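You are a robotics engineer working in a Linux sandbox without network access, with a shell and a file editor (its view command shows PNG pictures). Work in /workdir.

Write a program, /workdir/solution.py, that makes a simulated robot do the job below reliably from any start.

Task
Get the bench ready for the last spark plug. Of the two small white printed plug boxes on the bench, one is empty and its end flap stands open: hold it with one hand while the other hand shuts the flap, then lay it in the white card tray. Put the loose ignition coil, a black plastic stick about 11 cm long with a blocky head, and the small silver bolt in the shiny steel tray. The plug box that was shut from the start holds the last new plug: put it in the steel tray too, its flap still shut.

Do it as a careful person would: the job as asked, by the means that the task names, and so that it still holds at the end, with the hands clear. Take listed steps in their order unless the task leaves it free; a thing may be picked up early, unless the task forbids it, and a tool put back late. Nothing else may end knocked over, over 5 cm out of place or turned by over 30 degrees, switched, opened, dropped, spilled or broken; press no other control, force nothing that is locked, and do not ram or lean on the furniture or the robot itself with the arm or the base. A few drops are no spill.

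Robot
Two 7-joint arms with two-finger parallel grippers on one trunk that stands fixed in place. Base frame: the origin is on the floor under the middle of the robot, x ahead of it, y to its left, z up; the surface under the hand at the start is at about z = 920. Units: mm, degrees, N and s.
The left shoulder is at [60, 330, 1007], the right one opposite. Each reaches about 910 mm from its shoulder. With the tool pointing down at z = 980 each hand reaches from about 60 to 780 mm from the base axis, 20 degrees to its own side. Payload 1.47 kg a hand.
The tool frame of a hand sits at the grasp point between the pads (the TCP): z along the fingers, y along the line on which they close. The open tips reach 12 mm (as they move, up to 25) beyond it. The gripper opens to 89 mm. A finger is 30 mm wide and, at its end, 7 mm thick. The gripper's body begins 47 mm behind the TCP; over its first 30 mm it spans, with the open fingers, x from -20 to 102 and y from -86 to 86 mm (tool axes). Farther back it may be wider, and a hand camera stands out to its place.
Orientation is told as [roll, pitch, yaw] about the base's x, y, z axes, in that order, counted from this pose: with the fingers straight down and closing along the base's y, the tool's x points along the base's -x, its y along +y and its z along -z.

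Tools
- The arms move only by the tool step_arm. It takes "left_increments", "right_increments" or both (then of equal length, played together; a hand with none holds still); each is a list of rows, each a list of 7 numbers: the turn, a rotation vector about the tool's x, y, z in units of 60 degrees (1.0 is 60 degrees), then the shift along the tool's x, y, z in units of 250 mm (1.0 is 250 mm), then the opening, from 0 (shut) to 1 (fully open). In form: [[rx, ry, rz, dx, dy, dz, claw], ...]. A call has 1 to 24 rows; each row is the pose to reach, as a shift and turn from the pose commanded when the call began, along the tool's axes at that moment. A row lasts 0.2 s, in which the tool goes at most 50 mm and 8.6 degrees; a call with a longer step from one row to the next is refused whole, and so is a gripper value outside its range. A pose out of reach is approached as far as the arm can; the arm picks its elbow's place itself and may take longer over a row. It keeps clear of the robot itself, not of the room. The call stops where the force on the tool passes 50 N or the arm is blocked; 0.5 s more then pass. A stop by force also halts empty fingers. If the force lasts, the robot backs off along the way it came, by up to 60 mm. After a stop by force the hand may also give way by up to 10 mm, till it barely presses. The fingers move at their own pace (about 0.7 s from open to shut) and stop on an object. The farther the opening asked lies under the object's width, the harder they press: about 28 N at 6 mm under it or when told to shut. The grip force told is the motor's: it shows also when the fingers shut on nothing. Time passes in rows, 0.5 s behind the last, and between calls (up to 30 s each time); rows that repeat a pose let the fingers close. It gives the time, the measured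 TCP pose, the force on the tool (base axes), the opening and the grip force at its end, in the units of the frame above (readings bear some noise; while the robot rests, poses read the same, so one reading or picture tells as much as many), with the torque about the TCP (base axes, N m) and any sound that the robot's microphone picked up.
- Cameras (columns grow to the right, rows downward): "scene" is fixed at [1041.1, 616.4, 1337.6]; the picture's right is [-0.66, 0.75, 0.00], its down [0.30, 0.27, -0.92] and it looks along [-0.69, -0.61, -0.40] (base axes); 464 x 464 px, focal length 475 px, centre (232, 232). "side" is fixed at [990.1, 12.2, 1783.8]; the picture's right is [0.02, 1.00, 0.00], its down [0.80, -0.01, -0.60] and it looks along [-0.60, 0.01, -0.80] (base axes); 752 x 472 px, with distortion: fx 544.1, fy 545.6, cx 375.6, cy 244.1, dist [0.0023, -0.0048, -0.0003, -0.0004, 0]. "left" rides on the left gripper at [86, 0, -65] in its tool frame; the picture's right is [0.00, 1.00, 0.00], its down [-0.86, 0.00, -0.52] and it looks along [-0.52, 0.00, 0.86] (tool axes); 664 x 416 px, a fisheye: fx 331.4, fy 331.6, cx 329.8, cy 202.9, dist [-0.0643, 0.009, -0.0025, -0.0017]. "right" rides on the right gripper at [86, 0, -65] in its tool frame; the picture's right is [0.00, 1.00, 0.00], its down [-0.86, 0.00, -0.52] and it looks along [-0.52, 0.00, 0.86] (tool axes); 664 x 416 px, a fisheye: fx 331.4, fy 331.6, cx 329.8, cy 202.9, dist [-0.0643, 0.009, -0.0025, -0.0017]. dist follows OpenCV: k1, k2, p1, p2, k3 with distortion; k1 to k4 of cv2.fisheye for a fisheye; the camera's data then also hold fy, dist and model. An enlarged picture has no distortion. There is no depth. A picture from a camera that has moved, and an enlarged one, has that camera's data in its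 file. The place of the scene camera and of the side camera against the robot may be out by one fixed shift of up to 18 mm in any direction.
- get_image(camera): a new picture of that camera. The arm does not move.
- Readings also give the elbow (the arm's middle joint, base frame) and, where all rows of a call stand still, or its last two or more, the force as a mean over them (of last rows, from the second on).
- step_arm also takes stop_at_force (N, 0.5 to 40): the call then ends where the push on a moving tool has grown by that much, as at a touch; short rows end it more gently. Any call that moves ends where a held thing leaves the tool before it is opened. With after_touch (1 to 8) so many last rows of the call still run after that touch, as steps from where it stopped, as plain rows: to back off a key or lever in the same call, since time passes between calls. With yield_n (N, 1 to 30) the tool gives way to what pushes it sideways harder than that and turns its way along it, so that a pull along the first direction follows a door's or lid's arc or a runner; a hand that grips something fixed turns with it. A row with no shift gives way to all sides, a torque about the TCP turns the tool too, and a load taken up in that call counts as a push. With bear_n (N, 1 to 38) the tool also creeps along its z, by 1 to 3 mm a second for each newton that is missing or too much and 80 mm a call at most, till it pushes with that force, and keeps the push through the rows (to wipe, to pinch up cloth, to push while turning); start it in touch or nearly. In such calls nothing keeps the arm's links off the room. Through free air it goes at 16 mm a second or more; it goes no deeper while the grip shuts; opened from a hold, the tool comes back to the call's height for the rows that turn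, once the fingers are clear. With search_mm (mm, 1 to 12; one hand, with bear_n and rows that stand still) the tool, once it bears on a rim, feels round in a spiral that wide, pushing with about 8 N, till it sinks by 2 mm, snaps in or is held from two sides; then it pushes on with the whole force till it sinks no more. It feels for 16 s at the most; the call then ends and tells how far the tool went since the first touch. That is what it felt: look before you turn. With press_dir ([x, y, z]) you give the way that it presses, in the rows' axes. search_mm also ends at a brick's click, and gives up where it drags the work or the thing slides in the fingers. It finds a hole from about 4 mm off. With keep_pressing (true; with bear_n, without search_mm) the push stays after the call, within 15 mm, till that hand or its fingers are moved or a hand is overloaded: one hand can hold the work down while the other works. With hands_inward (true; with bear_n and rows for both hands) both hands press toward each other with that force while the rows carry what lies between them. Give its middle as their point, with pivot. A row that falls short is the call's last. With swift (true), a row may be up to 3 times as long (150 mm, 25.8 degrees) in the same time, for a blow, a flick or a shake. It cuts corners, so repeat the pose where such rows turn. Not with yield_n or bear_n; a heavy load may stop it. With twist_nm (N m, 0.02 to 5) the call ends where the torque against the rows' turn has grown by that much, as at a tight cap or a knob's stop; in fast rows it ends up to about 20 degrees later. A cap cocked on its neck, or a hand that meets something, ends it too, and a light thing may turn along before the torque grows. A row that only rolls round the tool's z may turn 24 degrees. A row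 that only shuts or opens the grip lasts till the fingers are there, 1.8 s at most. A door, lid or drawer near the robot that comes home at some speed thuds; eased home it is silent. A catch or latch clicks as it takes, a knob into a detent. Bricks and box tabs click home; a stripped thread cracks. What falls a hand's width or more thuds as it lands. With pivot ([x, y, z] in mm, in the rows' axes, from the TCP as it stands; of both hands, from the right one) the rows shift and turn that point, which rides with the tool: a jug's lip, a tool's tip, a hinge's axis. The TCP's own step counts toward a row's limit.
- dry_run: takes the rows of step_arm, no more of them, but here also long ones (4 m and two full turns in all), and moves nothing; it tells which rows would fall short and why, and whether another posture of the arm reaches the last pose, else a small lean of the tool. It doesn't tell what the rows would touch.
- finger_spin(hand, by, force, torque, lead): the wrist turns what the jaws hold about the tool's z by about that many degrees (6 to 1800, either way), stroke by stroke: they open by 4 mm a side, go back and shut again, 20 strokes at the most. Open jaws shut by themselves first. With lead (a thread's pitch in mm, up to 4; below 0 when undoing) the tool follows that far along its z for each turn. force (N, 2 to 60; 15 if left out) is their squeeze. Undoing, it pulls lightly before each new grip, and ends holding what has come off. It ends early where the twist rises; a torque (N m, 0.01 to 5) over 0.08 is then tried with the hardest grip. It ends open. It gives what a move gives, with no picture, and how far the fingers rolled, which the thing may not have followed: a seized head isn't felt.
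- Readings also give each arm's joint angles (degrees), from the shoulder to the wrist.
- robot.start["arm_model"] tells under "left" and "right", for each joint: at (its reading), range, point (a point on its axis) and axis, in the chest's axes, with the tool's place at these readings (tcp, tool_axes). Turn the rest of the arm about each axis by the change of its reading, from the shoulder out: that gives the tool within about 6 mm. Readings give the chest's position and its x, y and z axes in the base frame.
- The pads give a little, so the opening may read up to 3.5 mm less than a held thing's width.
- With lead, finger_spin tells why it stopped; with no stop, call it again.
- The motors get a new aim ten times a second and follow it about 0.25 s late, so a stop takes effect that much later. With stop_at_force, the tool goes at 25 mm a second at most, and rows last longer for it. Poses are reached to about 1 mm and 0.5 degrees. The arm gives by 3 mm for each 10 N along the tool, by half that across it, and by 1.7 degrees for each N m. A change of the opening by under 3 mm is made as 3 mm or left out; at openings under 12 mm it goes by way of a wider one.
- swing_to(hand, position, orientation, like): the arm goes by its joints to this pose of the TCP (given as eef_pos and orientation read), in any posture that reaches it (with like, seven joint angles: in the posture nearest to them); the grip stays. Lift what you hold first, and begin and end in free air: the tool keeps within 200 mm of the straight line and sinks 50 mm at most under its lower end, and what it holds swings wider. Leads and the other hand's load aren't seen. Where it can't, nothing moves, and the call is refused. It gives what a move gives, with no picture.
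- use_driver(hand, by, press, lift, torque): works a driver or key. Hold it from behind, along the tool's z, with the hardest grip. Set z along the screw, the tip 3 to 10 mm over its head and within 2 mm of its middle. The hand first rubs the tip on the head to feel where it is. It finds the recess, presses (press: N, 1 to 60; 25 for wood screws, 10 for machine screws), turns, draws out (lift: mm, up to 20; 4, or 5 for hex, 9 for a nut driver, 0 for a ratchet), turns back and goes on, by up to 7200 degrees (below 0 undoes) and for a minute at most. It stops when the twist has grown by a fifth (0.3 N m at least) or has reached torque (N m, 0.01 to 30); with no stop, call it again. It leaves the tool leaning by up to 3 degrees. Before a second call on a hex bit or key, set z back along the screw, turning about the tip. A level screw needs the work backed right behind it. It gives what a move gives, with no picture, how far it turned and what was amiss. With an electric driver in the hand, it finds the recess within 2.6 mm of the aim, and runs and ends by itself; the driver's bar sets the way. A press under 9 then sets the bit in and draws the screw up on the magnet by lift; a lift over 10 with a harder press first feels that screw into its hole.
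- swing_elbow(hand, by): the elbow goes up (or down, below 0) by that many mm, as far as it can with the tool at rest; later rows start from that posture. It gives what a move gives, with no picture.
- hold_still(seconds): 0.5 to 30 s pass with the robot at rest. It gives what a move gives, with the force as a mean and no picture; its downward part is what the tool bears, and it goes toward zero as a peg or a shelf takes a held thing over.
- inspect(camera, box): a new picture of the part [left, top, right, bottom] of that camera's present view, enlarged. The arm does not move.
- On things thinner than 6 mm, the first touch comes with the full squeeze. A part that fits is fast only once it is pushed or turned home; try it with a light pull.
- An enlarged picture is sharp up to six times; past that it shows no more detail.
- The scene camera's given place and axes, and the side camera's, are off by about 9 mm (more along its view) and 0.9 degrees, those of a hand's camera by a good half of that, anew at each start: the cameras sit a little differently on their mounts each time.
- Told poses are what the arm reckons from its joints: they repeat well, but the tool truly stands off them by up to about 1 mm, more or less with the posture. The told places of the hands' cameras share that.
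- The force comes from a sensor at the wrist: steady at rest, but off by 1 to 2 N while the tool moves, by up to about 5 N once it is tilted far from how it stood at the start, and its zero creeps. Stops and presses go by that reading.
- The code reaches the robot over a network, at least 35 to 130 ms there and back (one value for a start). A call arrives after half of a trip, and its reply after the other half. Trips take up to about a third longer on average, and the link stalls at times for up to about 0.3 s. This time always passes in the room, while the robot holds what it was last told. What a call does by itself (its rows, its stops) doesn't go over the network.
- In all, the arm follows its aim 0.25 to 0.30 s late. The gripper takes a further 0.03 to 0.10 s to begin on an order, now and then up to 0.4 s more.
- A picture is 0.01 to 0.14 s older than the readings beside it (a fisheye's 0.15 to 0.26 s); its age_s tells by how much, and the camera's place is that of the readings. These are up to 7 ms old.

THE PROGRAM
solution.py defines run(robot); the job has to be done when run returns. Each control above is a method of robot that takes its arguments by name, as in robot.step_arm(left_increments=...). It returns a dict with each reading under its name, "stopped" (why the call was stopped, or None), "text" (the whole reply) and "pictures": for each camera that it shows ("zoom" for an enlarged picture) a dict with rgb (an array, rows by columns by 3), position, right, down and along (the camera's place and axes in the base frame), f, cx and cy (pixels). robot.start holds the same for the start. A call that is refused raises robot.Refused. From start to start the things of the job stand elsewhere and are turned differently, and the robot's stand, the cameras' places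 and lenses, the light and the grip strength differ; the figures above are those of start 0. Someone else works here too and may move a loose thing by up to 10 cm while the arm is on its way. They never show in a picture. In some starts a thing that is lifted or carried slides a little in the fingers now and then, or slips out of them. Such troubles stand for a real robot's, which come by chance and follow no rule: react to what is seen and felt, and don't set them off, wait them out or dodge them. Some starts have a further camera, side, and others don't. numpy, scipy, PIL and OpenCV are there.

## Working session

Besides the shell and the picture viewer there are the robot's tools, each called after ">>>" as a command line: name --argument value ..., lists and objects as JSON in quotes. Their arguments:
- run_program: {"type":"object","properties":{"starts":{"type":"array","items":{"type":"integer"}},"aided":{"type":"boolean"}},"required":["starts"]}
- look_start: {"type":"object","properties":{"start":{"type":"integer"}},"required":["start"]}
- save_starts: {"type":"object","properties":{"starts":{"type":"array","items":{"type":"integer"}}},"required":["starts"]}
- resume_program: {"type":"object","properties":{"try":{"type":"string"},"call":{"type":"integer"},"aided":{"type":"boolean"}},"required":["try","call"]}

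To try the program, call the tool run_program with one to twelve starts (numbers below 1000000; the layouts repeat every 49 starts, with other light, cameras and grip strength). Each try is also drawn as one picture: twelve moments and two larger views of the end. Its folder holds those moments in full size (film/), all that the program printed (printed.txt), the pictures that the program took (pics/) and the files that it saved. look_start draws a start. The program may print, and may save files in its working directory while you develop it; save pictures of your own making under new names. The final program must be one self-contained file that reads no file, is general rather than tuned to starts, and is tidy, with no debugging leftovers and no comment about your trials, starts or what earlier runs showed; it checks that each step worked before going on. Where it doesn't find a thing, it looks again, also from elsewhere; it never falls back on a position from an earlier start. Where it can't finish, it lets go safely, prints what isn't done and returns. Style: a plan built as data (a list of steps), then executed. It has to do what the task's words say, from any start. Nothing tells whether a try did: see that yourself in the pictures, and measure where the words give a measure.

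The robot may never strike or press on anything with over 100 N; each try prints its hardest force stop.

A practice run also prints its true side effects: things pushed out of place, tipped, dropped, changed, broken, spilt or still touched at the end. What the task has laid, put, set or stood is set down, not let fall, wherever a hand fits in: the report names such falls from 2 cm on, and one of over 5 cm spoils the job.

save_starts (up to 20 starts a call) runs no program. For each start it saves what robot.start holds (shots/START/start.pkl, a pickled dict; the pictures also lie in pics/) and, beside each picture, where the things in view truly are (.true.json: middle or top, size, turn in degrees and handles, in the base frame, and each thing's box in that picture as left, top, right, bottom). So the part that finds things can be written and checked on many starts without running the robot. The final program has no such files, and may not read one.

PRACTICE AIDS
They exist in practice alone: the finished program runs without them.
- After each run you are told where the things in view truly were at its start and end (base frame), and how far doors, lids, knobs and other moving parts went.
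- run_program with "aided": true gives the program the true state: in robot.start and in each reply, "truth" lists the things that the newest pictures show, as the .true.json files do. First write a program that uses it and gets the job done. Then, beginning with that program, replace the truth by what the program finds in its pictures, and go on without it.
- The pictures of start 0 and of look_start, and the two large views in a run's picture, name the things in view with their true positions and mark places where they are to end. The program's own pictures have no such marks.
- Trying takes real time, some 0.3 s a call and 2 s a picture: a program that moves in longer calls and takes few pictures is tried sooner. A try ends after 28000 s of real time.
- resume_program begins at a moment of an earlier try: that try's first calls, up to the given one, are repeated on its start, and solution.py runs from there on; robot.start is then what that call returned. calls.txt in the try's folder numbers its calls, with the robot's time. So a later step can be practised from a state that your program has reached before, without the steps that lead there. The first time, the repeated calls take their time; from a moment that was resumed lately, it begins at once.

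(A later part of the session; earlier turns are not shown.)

```bash
cd /workdir && cat src/60_job.py
```

```text
# ---------------------------------------------------------------- what is known of the bench

SURVEY = [((540, 300), 90, 0), ((400, 220), 0, 28), ((660, 220), 0, 30), ((520, 170), -100, 0), ((370, 140), 90, 0)]
WANDER = 130.0


class Bench:
    """The things of the job, where they lie, and the views that show the room between them."""

    def __init__(self, arms):
        self.arms = arms
        self.things = {thing.name: thing for thing in (
            Thing("steel tray", (STEEL_TRAY,), wall=3.5),
            Thing("card tray", (CARD_TRAY,), wall=2.0),
            Thing("empty box", (OPEN_BOX,), BOX_WIDTH, 20, (-28, -35, -20, -8, 5, 20)),
            Thing("full box", (SHUT_BOX,), BOX_WIDTH, 19, (0, 10, -10, 20, -20, 30, -30), 0, (15, 21, 0)),
            Thing("coil", COILS, 21, 14, (3, 10, 18, 28), -30, (-42, -23, 0)),
            Thing("bolt", (BOLT,), 12, 0, (-4, -12, 2), 0, (-48, 29, 90)))}
        self.backdrop, self.later_views, self.outline = [], [], None
        self.disproved = []

    def lying_things(self):
        loads = [arm.load for arm in self.arms]
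        return [thing for thing in self.things.values() if thing.pose is not None and thing not in loads]

    def trays_near(self, thing, pose, distance=0.0):
        return [tray for tray in self.lying_things()
                if tray.wall and not thing.wall and tray.depth(pose[:3, 3]) > -distance]

    def may_lie(self, thing, pose, tray=None):
        """Whether a place is on the bench, within reach and not that of another thing, but for a tray."""
        point = pose[:3, 3]
        return (cv2.pointPolygonTest(self.outline, WORK_AREA.cells(point).tolist(), True) > 5
                and min(np.linalg.norm(arm.shoulder - point) for arm in self.arms) < 920
                and (tray is None or tray.depth(point) > 12 - 0.3 * (thing.shape.reach - 15))
                and all(other.depth(point) < -3 for other in self.lying_things()
                        if other not in (thing, tray, *thing.contents)))

    def leave_out(self, views, things):
        for thing in things:
            views = [view.without(thing.body, 5.0) for view in views]
        return views

    def take_survey(self, views):
        """Finds what is missing. The views without the things of the job are kept as a backdrop."""
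        self.outline = bench_outline(views)
        for thing in self.things.values():
            if thing.pose is None:
                self.identify(thing, views)
        self.backdrop, self.later_views = self.leave_out(views, self.lying_things()), []

    def identify(self, thing, views):
        """Picks a thing out in a survey, for a close look to confirm; the two boxes are told apart by the flap."""
        def allowed(pose):
            return self.may_lie(thing, pose) and all(apart(pose, p) > 15 for t, p in self.disproved if t is thing)

        def rank(sighting):
            return 0.0006 * max(np.linalg.norm(sighting.pose[:2, 3]) - 750, 0) - sighting.merit

        is_box = thing.shapes[0] in BOXES
        for sighting in sorted(search(BOXES if is_box else thing.shapes, views, WORK_AREA, 5, allowed), key=rank):
            if is_box:
                evidence = flap_evidence(best_views(views, sighting.pose[:3, 3]), sighting.pose)
                sighting.shape = OPEN_BOX if evidence > 0.5 else SHUT_BOX
            if sighting.shape in thing.shapes and sighting.merit > sighting.shape.least - (0 if thing.wall else 0.12):
                thing.confirmed = bool(thing.wall)
                return self.note(thing, sighting.shape, sighting.pose)

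    def turned_up(self, thing, views):
        """Sightings of a thing, near its place, on wood that the backdrop shows bare."""
        views = self.leave_out(views, [other for other in self.lying_things() if other not in (thing, *thing.contents)])
        sheet = Sheet.around(thing.pose[:3, 3], WANDER + thing.shape.reach, 2.0 if thing.shape.reach > 30 else 1.2)

        def bare(pose):
            return colour_evidence(clutter, best_views(self.backdrop, pose[:3, 3]), pose, thing.shape.inner) < 0.4

        sightings = search(thing.shapes, views, sheet, 3, lambda pose: self.may_lie(thing, pose) and bare(pose))
        return [sighting for sighting in sightings if sighting.fair and bare(sighting.pose)]

    def spot(self, thing, views):
        """Finds a thing in new views, where it was or on the wood near there. Tells whether it did.

        What was laid in a tray may be lost in the glare; it counts as there unless it clearly shows outside.
        """
        on_wood = not self.trays_near(thing, thing.pose)
        expected = levelled(thing.pose, BENCH + TRAY_FLOOR * (not on_wood) + thing.shape.rest)
        still, sightings = fit(thing.shape, views, expected, (6, 6, 7), on_wood=on_wood), self.turned_up(thing, views)
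        if any(thing in tray.contents for tray in self.things.values()):
            sightings = ([sighting for sighting in sightings if sighting.sure and sighting.match > 0.55]
                         or [judge(thing.shape, views, expected, on_wood)])
        elif on_wood and (still.sure or thing.confirmed and still.seen > 0.3 and still.match > 0.6):
            sightings.append(still)
        elif not thing.confirmed:
            sightings = [sighting for sighting in sightings if sighting.sure]
        if sightings:
            best = max(sightings, key=lambda s: s.match - 0.0005 * apart(s.pose, expected))
            self.note(thing, best.shape, best.pose)
            thing.confirmed = True
        return bool(sightings)

    def spot_in_trays(self, thing, views):
        """Finds a thing that has dropped into a tray, or onto its rim. Tells whether it did."""
        sightings = []
        for tray in self.trays_near(thing, thing.pose, 40):
            sightings += search(thing.shapes, self.leave_out(views, [c for c in tray.contents if c is not thing]),
                                Sheet.around(tray.pose[:3, 3], 130, 1.5), 5,
                                lambda pose: self.may_lie(thing, pose, tray), BENCH + TRAY_FLOOR)
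        sightings = [sighting for sighting in sightings if sighting.sure]
        if self.trays_near(thing, thing.pose, -10):
            sightings.append(fit(thing.shape, views, shifted(thing.pose, TRAY_FLOOR * Z), (12, 12, 15), on_wood=False))
        if sightings:
            best = max(sightings, key=lambda s: s.merit - 0.002 * apart(s.pose, thing.pose))
            self.note(thing, best.shape, best.pose)
        return bool(sightings)

    def note(self, thing, shape, pose):
        """Takes a pose for a thing's place. A tray takes its contents along; a thing may be in a tray."""
        if thing.wall and thing.pose is not None:
            pose = pose @ lying(0, 0, 0, 180 * (angle_between(pose, thing.pose) > 90))
            for content in thing.contents:
                content.pose = pose @ inverse(thing.pose) @ content.pose
        thing.shape, thing.pose = shape, pose
        self.unlist(thing)
        for tray in self.trays_near(thing, pose):
            if tray.depth(thing.body).min() > -3:
                tray.contents.append(thing)

    def unlist(self, thing):
        for tray in self.things.values():
            tray.contents = [content for content in tray.contents if content is not thing]

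    def forget(self, thing):
        self.disproved = self.disproved[-3:] + [(thing, thing.pose)] * (not thing.wall)
        self.unlist(thing)
        thing.pose, thing.contents = None, []

    def room(self, sheet, thing):
        """The free room on the bench and in the trays, but for one thing."""
        views = self.leave_out(self.backdrop + self.later_views, [thing] * (thing in self.lying_things()))
        room, points = Room.seen(views, sheet), sheet.points(BENCH)
        for other in self.lying_things():
            near = np.linalg.norm(points - other.pose[:3, 3], axis=-1) < other.shape.reach + 40
            if other is not thing and near.any():
                depth = other.depth(points[near])
                within = other.floor_room(points[near], thing) if other in self.trays_near(thing, thing.pose) else -depth
                room.distances[near] = np.where(depth > 0, within, np.minimum(room.distances[near], -depth))
        return room


# ---------------------------------------------------------------- the skills

class Job:
    """The skills that the plan calls on, and the goals that they reach."""

    def __init__(self, robot):
        self.link = Link(robot)
        self.right, self.left = self.arms = [Arm(self.link, name) for name in HANDS]
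        self.bench = Bench(self.arms)
        self.first_views = {arm: [arm.view()] for arm in self.arms}
        self.surveys, self.missed, self.flap_clicked, self.reviewed = 0, None, False, False

    def other(self, arm):
        return self.left if arm is self.right else self.right

    def nearest_arm(self, thing):
        return min(self.arms, key=lambda arm: np.linalg.norm(arm.shoulder - thing.pose[:3, 3]))

    def holder(self, thing):
        return next((arm for arm in self.arms if arm.load is thing), None)

    # ------------------------------------------------------------ looking

    def visit(self, arm, pose):
        """Takes an empty hand, wide open, to a pose in free air, with the other arm out of its way."""
        self.other(arm).park()
        arm.rise()
        arm.set_gap(FULL_GAP)
        arm.swing(pose)

    def survey(self):
        """Looks over the whole bench with both hands, each time from other places, and finds what is missing."""
        self.recover()
        views, offset = [], 30 * np.array([np.sin(2 * self.surveys), np.sin(3 * self.surveys)])
        self.surveys += 1
        for arm in (self.left, self.right):
            own = []
            for place, yaw, lean in SURVEY:
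                pose = frame((*(place + offset) * (1, arm.side), BENCH + 300), facing(yaw * arm.side, lean))
                if arm.posture(pose) is not None:
                    self.visit(arm, pose)
                    own.append(arm.look())
            if arm in self.first_views:
                arm.mount_error = calibrate(own + self.first_views.pop(arm), arm.mount_error)
            views += own
        self.bench.take_survey(views)

    def know(self, *things):
        for thing in things:
            if thing.pose is None:
                self.survey()
            if thing.pose is None:
                raise Trouble(f"the {thing.name} is not to be seen on the bench")

    def look(self, arm):
        """A new view of the bench, without what the hand holds."""
        view = arm.look()
        if arm.load:
            return view.without(placed(arm.pose, arm.load_points()), 5.0)
        if arm.pose[2, 3] > LOOKOUT_HEIGHT - 20:
            self.bench.later_views = self.bench.later_views[-1:] + [view]
        return view

    def sight(self, arm, thing):
        """Makes sure of where a thing is; if need be from higher up and from other sides, once the hand is empty."""
        point, views = thing.pose[:3, 3], []
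        for yaw in (None, 0, 75, -75):
            if yaw is not None:
                axes = facing(heading(arm.outward(point)) + yaw)
                self.visit(arm, arm.lookout(point + 60 * axes[:, 0], axes, BENCH + 240))
            views.append(self.look(arm))
            for tray in self.bench.trays_near(thing, thing.pose, 40):
                self.bench.spot(tray, views[-1:])
            if self.bench.spot(thing, views[-1:]):
                return views[-1]
            if arm.load:
                arm.trusted, self.missed = False, thing
                raise Trouble(f"the {thing.name} is not where it was")
        if not (self.bench.spot(thing, views[1:]) or self.bench.spot_in_trays(thing, views[1:])):
            self.bench.forget(thing)
            raise Trouble(f"the {thing.name} is no longer where it was")
        return views[-1]

    def confirm(self, arm, thing):
        """Takes a last look at a thing before the hand goes down."""
        before = thing.pose
        self.sight(arm, thing)
        if difference(before, thing.pose) > 20:
            raise Trouble(f"the {thing.name} is no longer where it was")

    def follow_up(self, arm):
        """Raises an empty hand, and sees where what it last held has come to lie."""
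        thing, arm.released = arm.released, None
        arm.rise()
        if thing:
            arm.set_gap(FULL_GAP)
            self.sight(arm, thing)

    # ------------------------------------------------------------ taking and laying

    def approach(self, thing, onward):
        """Chooses a grasp, and brings its hand to where it looks down on the thing."""
        grasp = best_grasp(self.arms, thing, self.bench.room(Sheet.around(thing.pose[:3, 3], 150, 1.5), thing), onward)
        arm = grasp.arm
        lookout = arm.lookout(placed(thing.pose, grasp.along * X), grasp.hover()[:3, :3])
        if difference(arm.pose, lookout) > 40 or arm.asked < FULL_GAP:
            self.visit(arm, lookout)
        return grasp

    def take(self, thing, onward):
        """Picks a thing up, looking at it anew on the way, with the hold that serves best for what follows."""
        self.sight(self.approach(thing, onward).arm, thing)
        grasp = self.approach(thing, onward)
        grasp.arm.glide(grasp.hover(), grasp.opening)
        self.confirm(grasp.arm, thing)
        grasp.arm.set_gap(grasp.opening)
        self.grip(grasp)
        return grasp.arm

    def grip(self, grasp):
        arm, thing, hover, low = grasp.arm, grasp.thing, grasp.hover(), grasp.pose(grasp.opening)
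        if difference(arm.pose, hover) > 6:
            arm.carry(hover)
        touched = arm.play(line(arm.pose, hover, 4) + line(hover, low, 4.5), feel=7)
        if touched and arm.pose[2, 3] > low[2, 3] + 3:
            raise Trouble(f"the fingers met something above the {thing.name}")
        raised = (arm.pose[2, 3] - low[2, 3] + 1.5) * Z * touched
        gaps = np.arange(thing.width + 2, grasp.opening - 2, 4)[::-1].tolist()
        arm.play([shifted(grasp.pose(gap), raised) for gap in gaps], gaps)
        arm.set_gap(thing.squeeze)
        self.bench.unlist(thing)
        self.reviewed = False
        arm.load, arm.held, arm.trusted = thing, grasp.held(), True
        arm.check_load()
        if arm.read("finger_gap") > thing.width + 8:
            arm.let_go()
            arm.set_gap(grasp.opening)
            raise Trouble(f"the fingers hold something wider than the {thing.name}")
        arm.glide(arm.above(arm.pose), stride=12)

    def set_down(self, arm, pose, leeway=16.0):
        """Lowers the load till it touches, at most the leeway too high; lets it go and sees where it lies."""
        thing, hover, near, beyond = arm.load, arm.above(pose, Z), shifted(pose, 8 * Z), shifted(pose, -9 * Z)
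        if difference(arm.pose, hover) > 3:
            arm.carry(hover)
        touched = arm.play(line(arm.pose, near, 3.5) + line(near, beyond, 1.4), feel=4)
        if arm.pose[2, 3] > pose[2, 3] + leeway:
            arm.trusted = False
            arm.glide(hover, stride=12)
            raise Trouble(f"the {thing.name} met something on its way down")
        rest = shifted(arm.pose, 0.5 * Z * touched)
        arm.let_go()
        self.bench.note(thing, thing.shape, thing.pose)
        arm.play([rest] * 3, thing.width + RELEASE_PLAY)
        arm.glide(hover, stride=10)
        self.follow_up(arm)

    def put_aside(self, arm, taker):
        """Lays the load on a free part of the bench, from where an arm can take it anew; failing that, straight down."""
        thing, shunned = arm.load, []
        thing.detour *= 3
        self.other(arm).park()
        for _ in range(3):
            cost, pose = Site.on_bench(thing, self.bench.room(WORK_AREA, thing), arm, taker, shunned).best(arm, arm.held)
            if cost == np.inf:
                break
            shunned.append(pose @ arm.held)
            try:
                return self.set_down(arm, pose)
            except Trouble:
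                if not arm.load:
                    raise
        lowest = placed(arm.pose, arm.load_points())[:, 2].min()
        self.set_down(arm, shifted(arm.pose, (BENCH - lowest) * Z), np.inf)

    def recover(self, *kept):
        """Brings empty hands up into free air, and lays down what is not needed or not held as was thought."""
        for arm in self.arms:
            if not arm.load:
                self.follow_up(arm)
        for arm in self.arms:
            if arm.load and not (arm.load in kept and arm.trusted):
                self.put_aside(arm, arm)
        missed, self.missed = self.missed, None
        if missed:
            self.sight(self.nearest_arm(missed), missed)

    # ------------------------------------------------------------ the steps of the plan

    def put(self, thing, tray):
        """Puts a thing in a tray, or on the bench nearer to it if no one hold reaches both."""
        self.know(thing, tray)
        site = Site.in_tray(thing, tray)
        arm = self.holder(thing) or self.take(thing, lambda arm, held: site.best(arm, held)[0])
        cost, pose = Site.in_tray(thing, tray).best(arm, arm.held)
        if cost > thing.detour + 3:
            return self.put_aside(arm, self.nearest_arm(tray))
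        self.other(arm).park()
        place = inverse(tray.pose) @ pose @ arm.held
        arm.carry(arm.above(pose, Z))
        self.confirm(arm, tray)
        self.set_down(arm, tray.pose @ place @ inverse(arm.held))

    def shut_flap(self, box, tray):
        """One hand holds the box by its far end while the other folds the flap down and presses it home."""
        def onward(arm, held):
            return arm.strain(flap_work_pose(arm, held)) + site.best(arm, held)[0] if frees_flap(held) else np.inf

        self.know(box, tray)
        site = Site.in_tray(box, tray)
        holder = self.holder(box) or self.take(box, onward)
        pusher = self.other(holder)
        work = clear_flap_work_pose(holder, pusher, self.bench.room(WORK_AREA, box))
        if work is None or not frees_flap(holder.held):
            return self.put_aside(holder, holder)
        pusher.park()
        holder.carry(work)
        pusher.set_gap(0)
        pusher.swing(holder.pose @ holder.held @ flap_watch_pose(holder))
        self.measure_hold(holder, self.watch(holder, pusher))
        clicks = self.link.clicks
        self.fold(holder, pusher)
        self.flap_clicked |= self.link.clicks > clicks
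        view, pose = self.watch(holder, pusher), holder.pose @ holder.held
        pusher.park()
        ajar = not self.flap_clicked and flap_evidence([view], pose, range(30, 101, 10)) > 0.4
        if ajar or mouth_evidence(view, pose) > 0.5:
            holder.trusted = False
            raise Trouble("the flap still stands open")
        box.shapes, box.shape = (SHUT_BOX,), SHUT_BOX

    def measure_hold(self, holder, view):
        """Corrects the pose of the box between the fingers, if a view shows that it has slid."""
        shape, pose = holder.load.shape, holder.pose @ holder.held
        sighting = fit(shape, [view], pose, (14, 8, 15), HELD_FREEDOMS, on_wood=False)
        if sighting.match > max(judge(shape, [view], pose, False).match + 0.03, 0.55):
            holder.held = inverse(holder.pose) @ sighting.pose

    def watch(self, holder, pusher):
        """The pusher's view of the held box, without the hand that holds it."""
        view = pusher.look()
        holder.check_load()
        for spans in jaw_blocks(BOX_WIDTH):
            view = view.without(placed(holder.pose, block(*spans, 15)), 1.0)
        return view

    def fold(self, holder, pusher):
        """Sweeps the shut finger tips round the hinge, presses the flap home and backs off."""
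        box, watch_pose = holder.pose @ holder.held, pusher.pose
        arc = [box @ finger_edge_at(on_flap(angle, 17)) for angle in range(170, 19, -15)]
        ready = box @ finger_edge_at(HINGE + (15, 0, 40))
        pusher.glide(ready)
        holder.check_load()
        try:
            if not pusher.play(line(pusher.pose, arc[0], 5) + arc[1:], feel=8):
                pusher.play(line(pusher.pose, box @ finger_edge_at(HINGE - (6, 0, 17)), 1.2), feel=5)
        finally:
            back = shifted(pusher.pose, 25 * box[:3, 0])
            clear = box @ finger_edge_at(HINGE + (45, 0, 45))
            pusher.play(line(pusher.pose, back, 10) + line(back, clear) + line(clear, watch_pose))

    def review(self, *trays):
        """Looks into the trays once more; what has got out of one is noted where it lies."""
        self.know(*trays)
        for tray in trays:
            arm = self.nearest_arm(tray)
            self.visit(arm, arm.lookout(tray.pose[:3, 3], facing(heading(arm.outward(tray.pose[:3, 3])) + 90 * arm.side)))
            view = self.sight(arm, tray)
            for thing in list(tray.contents):
                self.bench.spot(thing, [view])
        self.reviewed = True

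    def clear_hands(self):
        for arm in self.arms:
            arm.park()

    # ------------------------------------------------------------ their goals

    def has_surveyed(self):
        return self.bench.outline is not None

    def flap_is_shut(self, box, _tray):
        return box.shape is SHUT_BOX

    def lies_in(self, thing, tray):
        return thing in tray.contents

    def has_reviewed(self, *_trays):
        return self.reviewed

    def hands_are_clear(self):
        return all(not arm.load and difference(arm.pose, arm.rest) < 12 for arm in self.arms)
```

```bash
cd /workdir && cat src/00_head.py src/10_view.py src/20_shapes.py
```

```text
"""Get the bench ready for the last spark plug.

Lengths are in mm, angles in degrees, poses are 4 x 4 matrices in the base frame.
The frame of a thing has x along its length and z up, and lies on its long axis.
"""
from collections import Counter
from copy import copy
from dataclasses import dataclass, field
from functools import lru_cache
from itertools import combinations, product

import cv2
import numpy as np
from scipy.optimize import least_squares
from scipy.spatial.transform import Rotation

BENCH = 920.0
X, Y, Z = np.eye(3)
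HANDS = ("right", "left")


class Trouble(Exception):
    """A step did not work out; the message says what was seen or felt."""


# ---------------------------------------------------------------- geometry

def turn(axis, degrees):
    """The rotation matrix about a unit axis."""
    angle = np.radians(degrees)
    skew = np.array([[0, -axis[2], axis[1]], [axis[2], 0, -axis[0]], [-axis[1], axis[0], 0]])
    return np.eye(3) + np.sin(angle) * skew + (1 - np.cos(angle)) * skew @ skew


def frame(position=(0, 0, 0), axes=np.eye(3)):
    pose = np.eye(4)
    pose[:3, :3], pose[:3, 3] = axes, position
    return pose


def lying(x, y, z, yaw):
    return frame((x, y, z), turn(Z, yaw))


def levelled(pose, z):
    return lying(*pose[:2, 3], z, heading(pose[:3, 0]))


def shifted(pose, offset):
    return frame(offset) @ pose


def inverse(pose):
    return frame(-pose[:3, :3].T @ pose[:3, 3], pose[:3, :3].T)


def placed(pose, points):
    return np.asarray(points, float) @ pose[:3, :3].T + pose[:3, 3]


def unit(vector):
    return vector / np.linalg.norm(vector, axis=-1, keepdims=True)


def heading(vector):
    return np.degrees(np.arctan2(vector[1], vector[0]))


def apart(a, b):
    """The distance between two poses, seen from above."""
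    return np.linalg.norm(a[:2, 3] - b[:2, 3])


def rotvec(axes):
    return Rotation.from_matrix(axes).as_rotvec(degrees=True)


def angle_between(a, b):
    return np.linalg.norm(rotvec(a[:3, :3].T @ b[:3, :3]))


def difference(a, b):
    """How far two poses differ, with a degree counted as a millimetre."""
    return np.linalg.norm(a[:3, 3] - b[:3, 3]) + angle_between(a, b)


def between(a, b, share):
    spin = Rotation.from_rotvec(share * rotvec(a[:3, :3].T @ b[:3, :3]), degrees=True).as_matrix()
    return frame(a[:3, 3] + share * (b[:3, 3] - a[:3, 3]), a[:3, :3] @ spin)


def line(a, b, stride=40.0):
    """The poses of a straight way, one for each row of a move."""
    count = int(max(np.linalg.norm(b[:3, 3] - a[:3, 3]) / stride, angle_between(a, b) / 7.5)) + 1
    return [between(a, b, (k + 1) / count) for k in range(count)]


def facing(yaw, lean=0.0):
    """Tool axes with the fingers down and the camera towards yaw, then leant so that the camera rises."""
    return turn(Z, yaw) @ np.diag([1.0, -1.0, -1.0]) @ turn(Y, lean)


def nudge(values):
    """The pose of a shift and a rotation vector."""
    return frame(values[:3], Rotation.from_rotvec(values[3:], degrees=True).as_matrix())


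def block(xs, ys, zs, spacing=5.0):
    """Points that fill a block."""
    ticks = [np.linspace(a, b, int(np.ceil(abs(b - a) / spacing)) + 1) for a, b in (xs, ys, zs)]
    return np.stack(np.meshgrid(*ticks), -1).reshape(-1, 3)


def tip_reach(gap):
    """How far the finger tips stand beyond the TCP at an opening."""
    return np.sqrt(55.0 ** 2 - ((gap - 18.0) / 2) ** 2) - 30.0


def jaw_blocks(gap):
    """The fingers, their linkage and the front of the gripper's body, in the tool frame."""
    tip, inner = tip_reach(gap), gap / 2
    finger = [((-15, 15), (inner, inner + 7), (tip - 8, tip)),
              ((-15, 15), (inner, inner + 14), (tip - 38, tip - 8)),
              ((-17, 17), (inner, inner + 30), (tip - 56, tip - 38)),
              ((-19, 19), (inner, max(inner + 42, 62)), (tip - 80, tip - 56))]
    mirrored = [(xs, (-ys[1], -ys[0]), zs) for xs, ys, zs in finger]
    return finger + mirrored + [((-26, 26), (-52, 52), (-80, -47))]


@lru_cache(maxsize=None)
def hand_points(gap):
    """Points that stand for the whole hand with its camera, in the tool frame."""
    blocks = jaw_blocks(gap) + [((66, 104), (-18, 18), (-90, -47)), ((-56, -26), (-25, 25), (-130, -90))]
    return np.concatenate([block(*spans, 7.5 if spans[2][1] > 0 else 15) for spans in blocks])


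# ---------------------------------------------------------------- pictures

@dataclass
class Sheet:
    """A level grid of cells: rows run along y, columns along x."""
    x: float
    y: float
    columns: int
    rows: int
    cell: float

    @classmethod
    def around(cls, point, reach, cell):
        count = 2 * int(reach / cell) + 1
        return cls(point[0] - count // 2 * cell, point[1] - count // 2 * cell, count, count, cell)

    def points(self, z):
        columns, rows = np.meshgrid(np.arange(self.columns), np.arange(self.rows))
        return self.point(columns, rows, z)

    def point(self, column, row, z):
        x, y = self.x + column * self.cell, self.y + row * self.cell
        return np.stack([x, y, np.full_like(x, z, dtype=float)], -1)

    def cells(self, points):
        return (np.asarray(points)[..., :2] - (self.x, self.y)) / self.cell


def sample(image, pixels, outside=0.0):
    """The image's values at pixels that lie between its grid points."""
    spots = np.asarray(pixels, np.float32).reshape(-1, 2)
    count = len(spots)
    grid = np.resize(spots, (count // 1024 + 1, np.clip(count, 1, 1024), 2))
    values = cv2.remap(image, grid, None, cv2.INTER_LINEAR, borderValue=(outside,) * 4)
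    return values.reshape(-1, *image.shape[2:])[:count].reshape(*np.shape(pixels)[:-1], *image.shape[2:])


def blurred(image, sigma):
    return cv2.GaussianBlur(image, (0, 0), sigma)


class View:
    """One picture of a hand's fisheye camera, with the geometry that it was taken with."""

    def __init__(self, picture, tool, gap, mount_error):
        self.rgb = np.asarray(picture["rgb"], np.float32)
        self.told = frame(picture["position"], np.c_[picture["right"], picture["down"], picture["along"]])
        self.focal = np.array([picture["f"], picture.get("fy", picture["f"])])
        self.centre = np.array([picture["cx"], picture["cy"]])
        self.bend = picture["dist"]
        self.tool, self.gap = tool, gap
        self.correct(mount_error)
        self.tone = self.tones()

    def correct(self, mount_error):
        """Takes the camera's true place on its mount into account."""
        self.pose = self.told @ mount_error
        self.eye = self.pose[:3, 3]
        self.clear = self.unhidden()

    def pixels(self, points):
        local = (np.asarray(points, float) - self.eye) @ self.pose[:3, :3]
        off = np.maximum(np.linalg.norm(local[..., :2], axis=-1, keepdims=True), 1e-9)
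        return self.centre + self.focal * local[..., :2] / off * self.bent(np.arctan2(off, local[..., 2:]))

    def bent(self, angle):
        square = np.minimum(angle, 1.3) ** 2
        k1, k2, k3, k4 = self.bend
        return angle * (1 + square * (k1 + square * (k2 + square * (k3 + square * k4))))

    def unhidden(self):
        """1 where the picture shows the room rather than the hand or the lens's rim."""
        rows, columns = np.indices(self.rgb.shape[:2])
        mask = (np.hypot(columns - self.centre[0], rows - self.centre[1]) < 0.475 * rows.shape[1]).astype(np.uint8)
        for spans in jaw_blocks(self.gap):
            cv2.fillConvexPoly(mask, self.silhouette(placed(self.tool, block(*spans, 15))), 0)
        return cv2.erode(mask, np.ones((7, 7), np.uint8), borderValue=0).astype(np.float32)

    def silhouette(self, points):
        return cv2.convexHull(np.clip(self.pixels(points), -9999, 9999).round().astype(np.int32))

    def without(self, points, margin=3.0):
        """This view, leaving out what a convex body and a margin around it cover."""
        view, outline = copy(self), self.silhouette(points)
        width = 2 * margin * self.focal[0] / np.linalg.norm(points.mean(0) - self.eye)
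        view.clear = cv2.polylines(cv2.fillConvexPoly(self.clear.copy(), outline, 0), [outline], True, 0,
                                   int(width) + 1)
        return view

    def tones(self):
        """How much cooler (bluer) and how much lighter than the bench's wood each pixel is."""
        logs = np.log(blurred(self.rgb, 0.7) + 10)
        tone = np.dstack([logs[..., 2] - logs[..., 0], logs.mean(-1)])
        spots = block((250, 850), (-600, 600), (BENCH, BENCH), 8)
        weights = self.shows(spots) * self.detail(spots)
        values = sample(tone, self.pixels(spots))
        order = np.argsort(values[:, 0])
        share = np.cumsum(weights[order]) / max(weights.sum(), 1e-9)
        wood = order[(share > 0.1) & (share < 0.7) & (weights[order] > 0)]
        return tone - (np.average(values[wood], 0, weights[wood]) if len(wood) else tone.mean((0, 1))).astype("f4")

    def detail(self, points):
        """Pixels to the square mm of a level surface at these points."""
        rays = self.eye - points
        return self.focal[0] ** 2 * np.maximum(rays[..., 2], 1.0) / np.linalg.norm(rays, axis=-1) ** 3

    def shows(self, points):
        return sample(self.clear, self.pixels(points)) > 0.99

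    def flat(self, sheet, z, image):
        """The picture laid out on a level plane, and where that is valid."""
        pixels = self.pixels(sheet.points(z))
        return sample(image, pixels), sample(self.clear, pixels) > 0.99


WORK_AREA = Sheet(150.0, -660.0, 440, 661, 2.0)


def grain_matches(views):
    """Pairs of bench points at which two views show the same patch of wood grain."""
    half, search = 16, 11
    grains = []
    for view in views:
        light, valid = view.flat(WORK_AREA, BENCH, view.tone[..., 1].copy())
        steep = np.linalg.norm(WORK_AREA.points(BENCH) - view.eye, axis=-1) < 1.7 * (view.eye[2] - BENCH)
        grains.append((np.tanh((blurred(light, 0.8) - blurred(light, 5.0)) / 0.06), valid & steep))
    matches = []
    for a, b in combinations(range(len(views)), 2):
        reach = half + search
        shared = cv2.erode((grains[a][1] & grains[b][1]).astype(np.uint8), np.ones((2 * reach + 1,) * 2, np.uint8),
                           borderValue=0)
        for row, column in 12 * np.argwhere(shared[::12, ::12]):
            patch = grains[a][0][row - half:row + half + 1, column - half:column + half + 1]
            field = grains[b][0][row - reach:row + reach + 1, column - reach:column + reach + 1]
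            score = cv2.matchTemplate(field, patch, cv2.TM_CCOEFF_NORMED)
            _, best, _, (u, v) = cv2.minMaxLoc(score)
            if best < 0.6 or not (0 < u < 2 * search and 0 < v < 2 * search):
                continue
            dv, du = np.gradient(score[v - 1:v + 2, u - 1:u + 2])
            mixed = (du[2, 1] - du[0, 1]) / 2
            curve = -np.array([[2 * (du[1, 2] - du[1, 1]), mixed], [mixed, 2 * (dv[2, 1] - dv[1, 1])]])
            if np.linalg.eigvalsh(curve)[0] < 0.004:
                continue
            slide = np.linalg.solve(curve, [du[1, 1], dv[1, 1]]) + (u - search, v - search)
            here = WORK_AREA.point(column, row, BENCH)
            there = WORK_AREA.point(column + slide[0], row + slide[1], BENCH)
            matches.append((a, b, placed(inverse(views[a].pose), here), placed(inverse(views[b].pose), there),
                            np.linalg.cholesky(curve / (1.05 - best)).T))
    return matches


def calibrate(views, mount_error):
    """The error of the camera's mount that makes all views of the bench's grain agree."""
    for _ in range(2):
        matches = grain_matches(views)
        if len(matches) < 20:
            break
        first, second, rays_first, rays_second, weights = map(np.array, zip(*matches))
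        told = np.array([view.told for view in views])

        def misfit(values):
            poses = told @ nudge(values)
            spots = []
            for index, rays in ((first, rays_first), (second, rays_second)):
                eyes, rays = poses[index, :3, 3], np.einsum("nij,nj->ni", poses[index, :3, :3], rays)
                spots.append((eyes + rays * (BENCH - eyes[:, 2:]) / rays[:, 2:])[:, :2])
            return np.r_[np.einsum("nij,nj->ni", weights, spots[0] - spots[1]).ravel(), values / (8, 8, 8, 1, 1, 1)]

        values = np.zeros(6)
        for loss, scale in (("soft_l1", 1.0), ("cauchy", 0.5)):
            values = least_squares(misfit, values, loss=loss, f_scale=scale).x
        mount_error = nudge(values)
        for view in views:
            view.correct(mount_error)
    return mount_error


# ---------------------------------------------------------------- what the things look like

EDGE_TONE = np.float32([0.15, 0.3])


def ramp(values, start, end):
    return np.clip((values - start) / (end - start), 0, 1)


def plain(tone):
    """White, grey or black, as opposed to wood and to strong colours."""
    return ramp(tone[..., 0], 0.07, 0.2) * ramp(tone[..., 0], 1.2, 0.9)


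def paper(tone):
    return ramp(tone[..., 0], 0.07, 0.2) * ramp(tone[..., 1], -0.35, 0.15)


def black(tone):
    return plain(tone + np.float32([0.07, 0])) * ramp(tone[..., 1], -0.1, -0.5)


def clutter(tone):
    """Anything but bare wood, which turns warmer in the shade."""
    cool, light = tone[..., 0], tone[..., 1]
    return np.maximum.reduce([ramp(cool, 0.13, 0.27), ramp(cool - 0.3 * light, -0.15, -0.27),
                              ramp(light, -0.9, -1.3) * ramp(cool, -0.15, 0.05)])


def edge(start, end, faces, radius=0.0, spacing=4.0):
    """Samples of an edge: place, direction, the normals of its two faces, and a radius if it is round."""
    start, end = np.array(start, float), np.array(end, float)
    count = max(int(np.linalg.norm(end - start) / spacing), 1)
    return [np.r_[start + (end - start) * (k + 0.5) / count, unit(end - start), *faces, radius] for k in range(count)]


def cuboid_edges(xs, ys, zs, spacing=4.0):
    spans, samples = (xs, ys, zs), []
    for along, first, second in product(range(3), (0, 1), (0, 1)):
        a, b = (along + 1) % 3, (along + 2) % 3
        ends = np.zeros((2, 3))
        ends[:, along], ends[:, a], ends[:, b] = spans[along], spans[a][first], spans[b][second]
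        samples += edge(*ends, (np.eye(3)[a] * (2 * first - 1), np.eye(3)[b] * (2 * second - 1)), 0, spacing)
    return samples


def rod_edges(start, end, radius, spacing=4.0):
    return [sample for side in (Y, -Y) for sample in edge(start * X, end * X, (side, 0 * side), radius, spacing)]


def rim_edges(outline, z):
    samples = []
    for start, end in zip(outline, np.roll(outline, -1, 0)):
        along = np.r_[end - start, 0]
        samples += edge(np.r_[start, z], np.r_[end, z], (Z, unit(np.cross(along, Z))), spacing=6.0)
    return samples


def rounded(half_length, half_width, radius):
    """The outline of a rectangle with round corners, anticlockwise."""
    angles = np.radians([quarter + step for quarter in range(0, 360, 90) for step in (0.1, 30, 60, 89.9)])
    ways = np.c_[np.cos(angles), np.sin(angles)]
    return np.sign(ways) * (half_length - radius, half_width - radius) + radius * ways


def mirrored_outline(upper):
    """The outline of a thing that is alike on both sides, from the points of one side, tip first."""
    upper = np.array(upper, float)
    return np.r_[upper, upper[::-1] * (1, -1)]


@dataclass(eq=False)
class Shape:
    """What a thing looks like as it lies.

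    Its frame is `rest` above what it lies on and `top` under its highest part; the outline shows best at `level`.
    `marks` are pairs of points of which the first is bluer. A sighting counts from the merit `least` on, and
    `wary` weighs the signs that the outline is only part of something larger.
    """
    rest: float
    top: float
    level: float
    outline: np.ndarray
    colour: callable
    edges: list
    least: float
    wary: float
    marks: tuple = ()
    two_ended: bool = True

    def __post_init__(self):
        self.edges = np.array(self.edges)
        self.reach = np.linalg.norm(self.outline, axis=1).max()
        self.length = np.ptp(self.outline[:, 0])
        self.middle = frame((self.outline[:, 0].min() + self.length / 2) * X)
        self.margin = min(9.0, 0.4 * self.reach)
        spots = block((-1, 1), (-1, 1), (0, 0), 0.035) * (self.reach + self.margin) + Z * self.level
        depth = self.depth(spots)
        self.inner = spots[depth > 0.2 * self.margin]
        ring = spots[(depth < -0.3 * self.margin) & (depth > -self.margin)]
        beyond = block((0.3 * self.margin, min(0.7 * self.reach, 24)), (-1, 1), (0, 0), 1) * (1, 0.5 * self.margin, 1)
        self.around = [ring[ring[:, 1] > 0], ring[ring[:, 1] < 0],
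                       (self.outline[:, 0].max(), 0, self.level) + beyond,
                       (self.outline[:, 0].min(), 0, self.level) - beyond]
        rim = np.concatenate([np.linspace(a, b, int(np.linalg.norm(b - a) / 6) + 1, endpoint=False)
                              for a, b in zip(self.outline, np.roll(self.outline, -1, 0))])
        self.body = np.concatenate([np.c_[rim, np.full(len(rim), z)] for z in (-self.rest, self.top)])

    def depth(self, points):
        """How far inside the outline points lie, seen from above; negative outside."""
        start, run = self.outline, np.roll(self.outline, -1, 0) - self.outline
        offset = np.asarray(points)[..., None, :2] - start
        along = np.clip((offset * run).sum(-1) / (run * run).sum(-1), 0, 1)
        distance = np.linalg.norm(offset - along[..., None] * run, axis=-1).min(-1)
        crossing = (offset[..., 1] < 0) != (offset[..., 1] < run[:, 1])
        side = (offset[..., 0] * run[:, 1] - offset[..., 1] * run[:, 0]) * run[:, 1] < 0
        return np.where((crossing & side).sum(-1) % 2, distance, -distance)


BOX_WIDTH = 25
HINGE = np.array([51.0, 0.0, 12.5])
FLAP_LENGTH = 25.0
FLAP_OPEN = 130.0


def on_flap(angle, along, across=0.0):
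    """A point of the flap in the box's frame; the flap hangs from the hinge at 0 and is level at 90."""
    return HINGE + along * np.array([np.sin(np.radians(angle)), 0, -np.cos(np.radians(angle))]) + across * Y


def flap_edges(angle):
    corners = [on_flap(angle, along, across) for along, across in
               ((2, -12.5), (FLAP_LENGTH, -12.5), (FLAP_LENGTH, 12.5), (2, 12.5))]
    return [sample for a, b in zip(corners, corners[1:]) for sample in edge(a, b, (Z, 0 * Z), spacing=2.5)]


def flap_face(angle):
    return np.array([on_flap(angle, along, across) for along, across in product((10, 14, 18, 22), (-9, -3, 3, 9))])


def box_shape(flap=None):
    """A plug box with a green band at its far end and a blue digit by its flap, which is shut or at an angle."""
    band = block((-48.5, -42), (-9, 9), (12.5, 12.5), 6.5)
    digit = block((44.5, 44.5), (-8, 9), (12.5, 12.5), 3.5)
    marks = np.r_[band, digit], np.r_[block((-38, -37.5), (-9, 9), (12.5, 12.5), 6.5), digit - 8 * X]
    edges = cuboid_edges((-50, 50.5), (-12.5, 12.5), (-12.5, 12.5)) + edge((-40, -12, 12.5), (-40, 12, 12.5), (Z, Z))
    end = 50.5 if flap is None else on_flap(flap, FLAP_LENGTH)[0]
    shape = Shape(12.5, 12.5, 12.5, mirrored_outline([(end, 12.5), (-50, 12.5)]), paper,
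                  edges + ([] if flap is None else flap_edges(flap)), 0.44, 0.4, marks)
    if flap is not None:
        shape.body = np.r_[shape.body, [on_flap(flap, FLAP_LENGTH, y) for y in (-12.5, 12.5)]]
    return shape


def coil_shape(side):
    """The coil, whose mounting tab sticks out to one side (1 or -1) of its head."""
    plain_side = [(54, 10.5), (-17, 10.5), (-17, 15), (-43, 15), (-43, 5), (-54, 5)]
    tab_side = plain_side[:3] + [(-31, 15), (-31, 33), (-38, 33), (-38, 15)] + plain_side[3:]
    outline = np.r_[np.array(tab_side) * (1, side), np.array(plain_side[::-1]) * (1, -side)]
    edges = (cuboid_edges((-43, -17), (-15, 15), (-12, 12)) + rod_edges(-12, 52, 10.7, 3.0)
             + cuboid_edges((-53, -46), (-5, 5), (-4, 4)) + edge((55, -7, 0), (55, 7, 0), (X, 0 * X), spacing=2.0))
    tab = block((-36, -33), (22 * side, 30 * side), (2, 2), 3)
    return Shape(12.0, 13.0, 2.0, outline, black, edges, 0.58, 0.6, (tab, tab * (1, -1, 1)))


BOXES = SHUT_BOX, OPEN_BOX = box_shape(), box_shape(FLAP_OPEN)
COILS = coil_shape(1), coil_shape(-1)
BOLT = Shape(4.5, 7.0, 0.0, mirrored_outline([(13.5, 3), (-7, 3), (-7, 5.5), (-14.5, 4.5)]), plain,
             rod_edges(-6, 13, 3.0, 2.0) + rod_edges(-14, -10, 4.5, 1.3) + rod_edges(-9, -7.5, 5.9, 0.7)
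             + edge((13.8, -2, 0), (13.8, 2, 0), (X, 0 * X), spacing=1.0)
             + edge((-14.7, -3, 0), (-14.7, 3, 0), (-X, 0 * X), spacing=1.5), 0.42, 1.2)
CARD_TRAY = Shape(0.0, 30.0, 30.0, rounded(70, 45, 1), plain, cuboid_edges((-70, 70), (-45, 45), (0, 30), 7.0),
                  0.38, 0.3, two_ended=False)
STEEL_TRAY = Shape(0.0, 25.0, 24.5, rounded(74.5, 54.5, 16), plain,
                   rim_edges(rounded(74.5, 54.5, 16), 24.5) + rim_edges(rounded(72, 52, 13.5), 24.5),
                   0.48, 0.2, two_ended=False)
```

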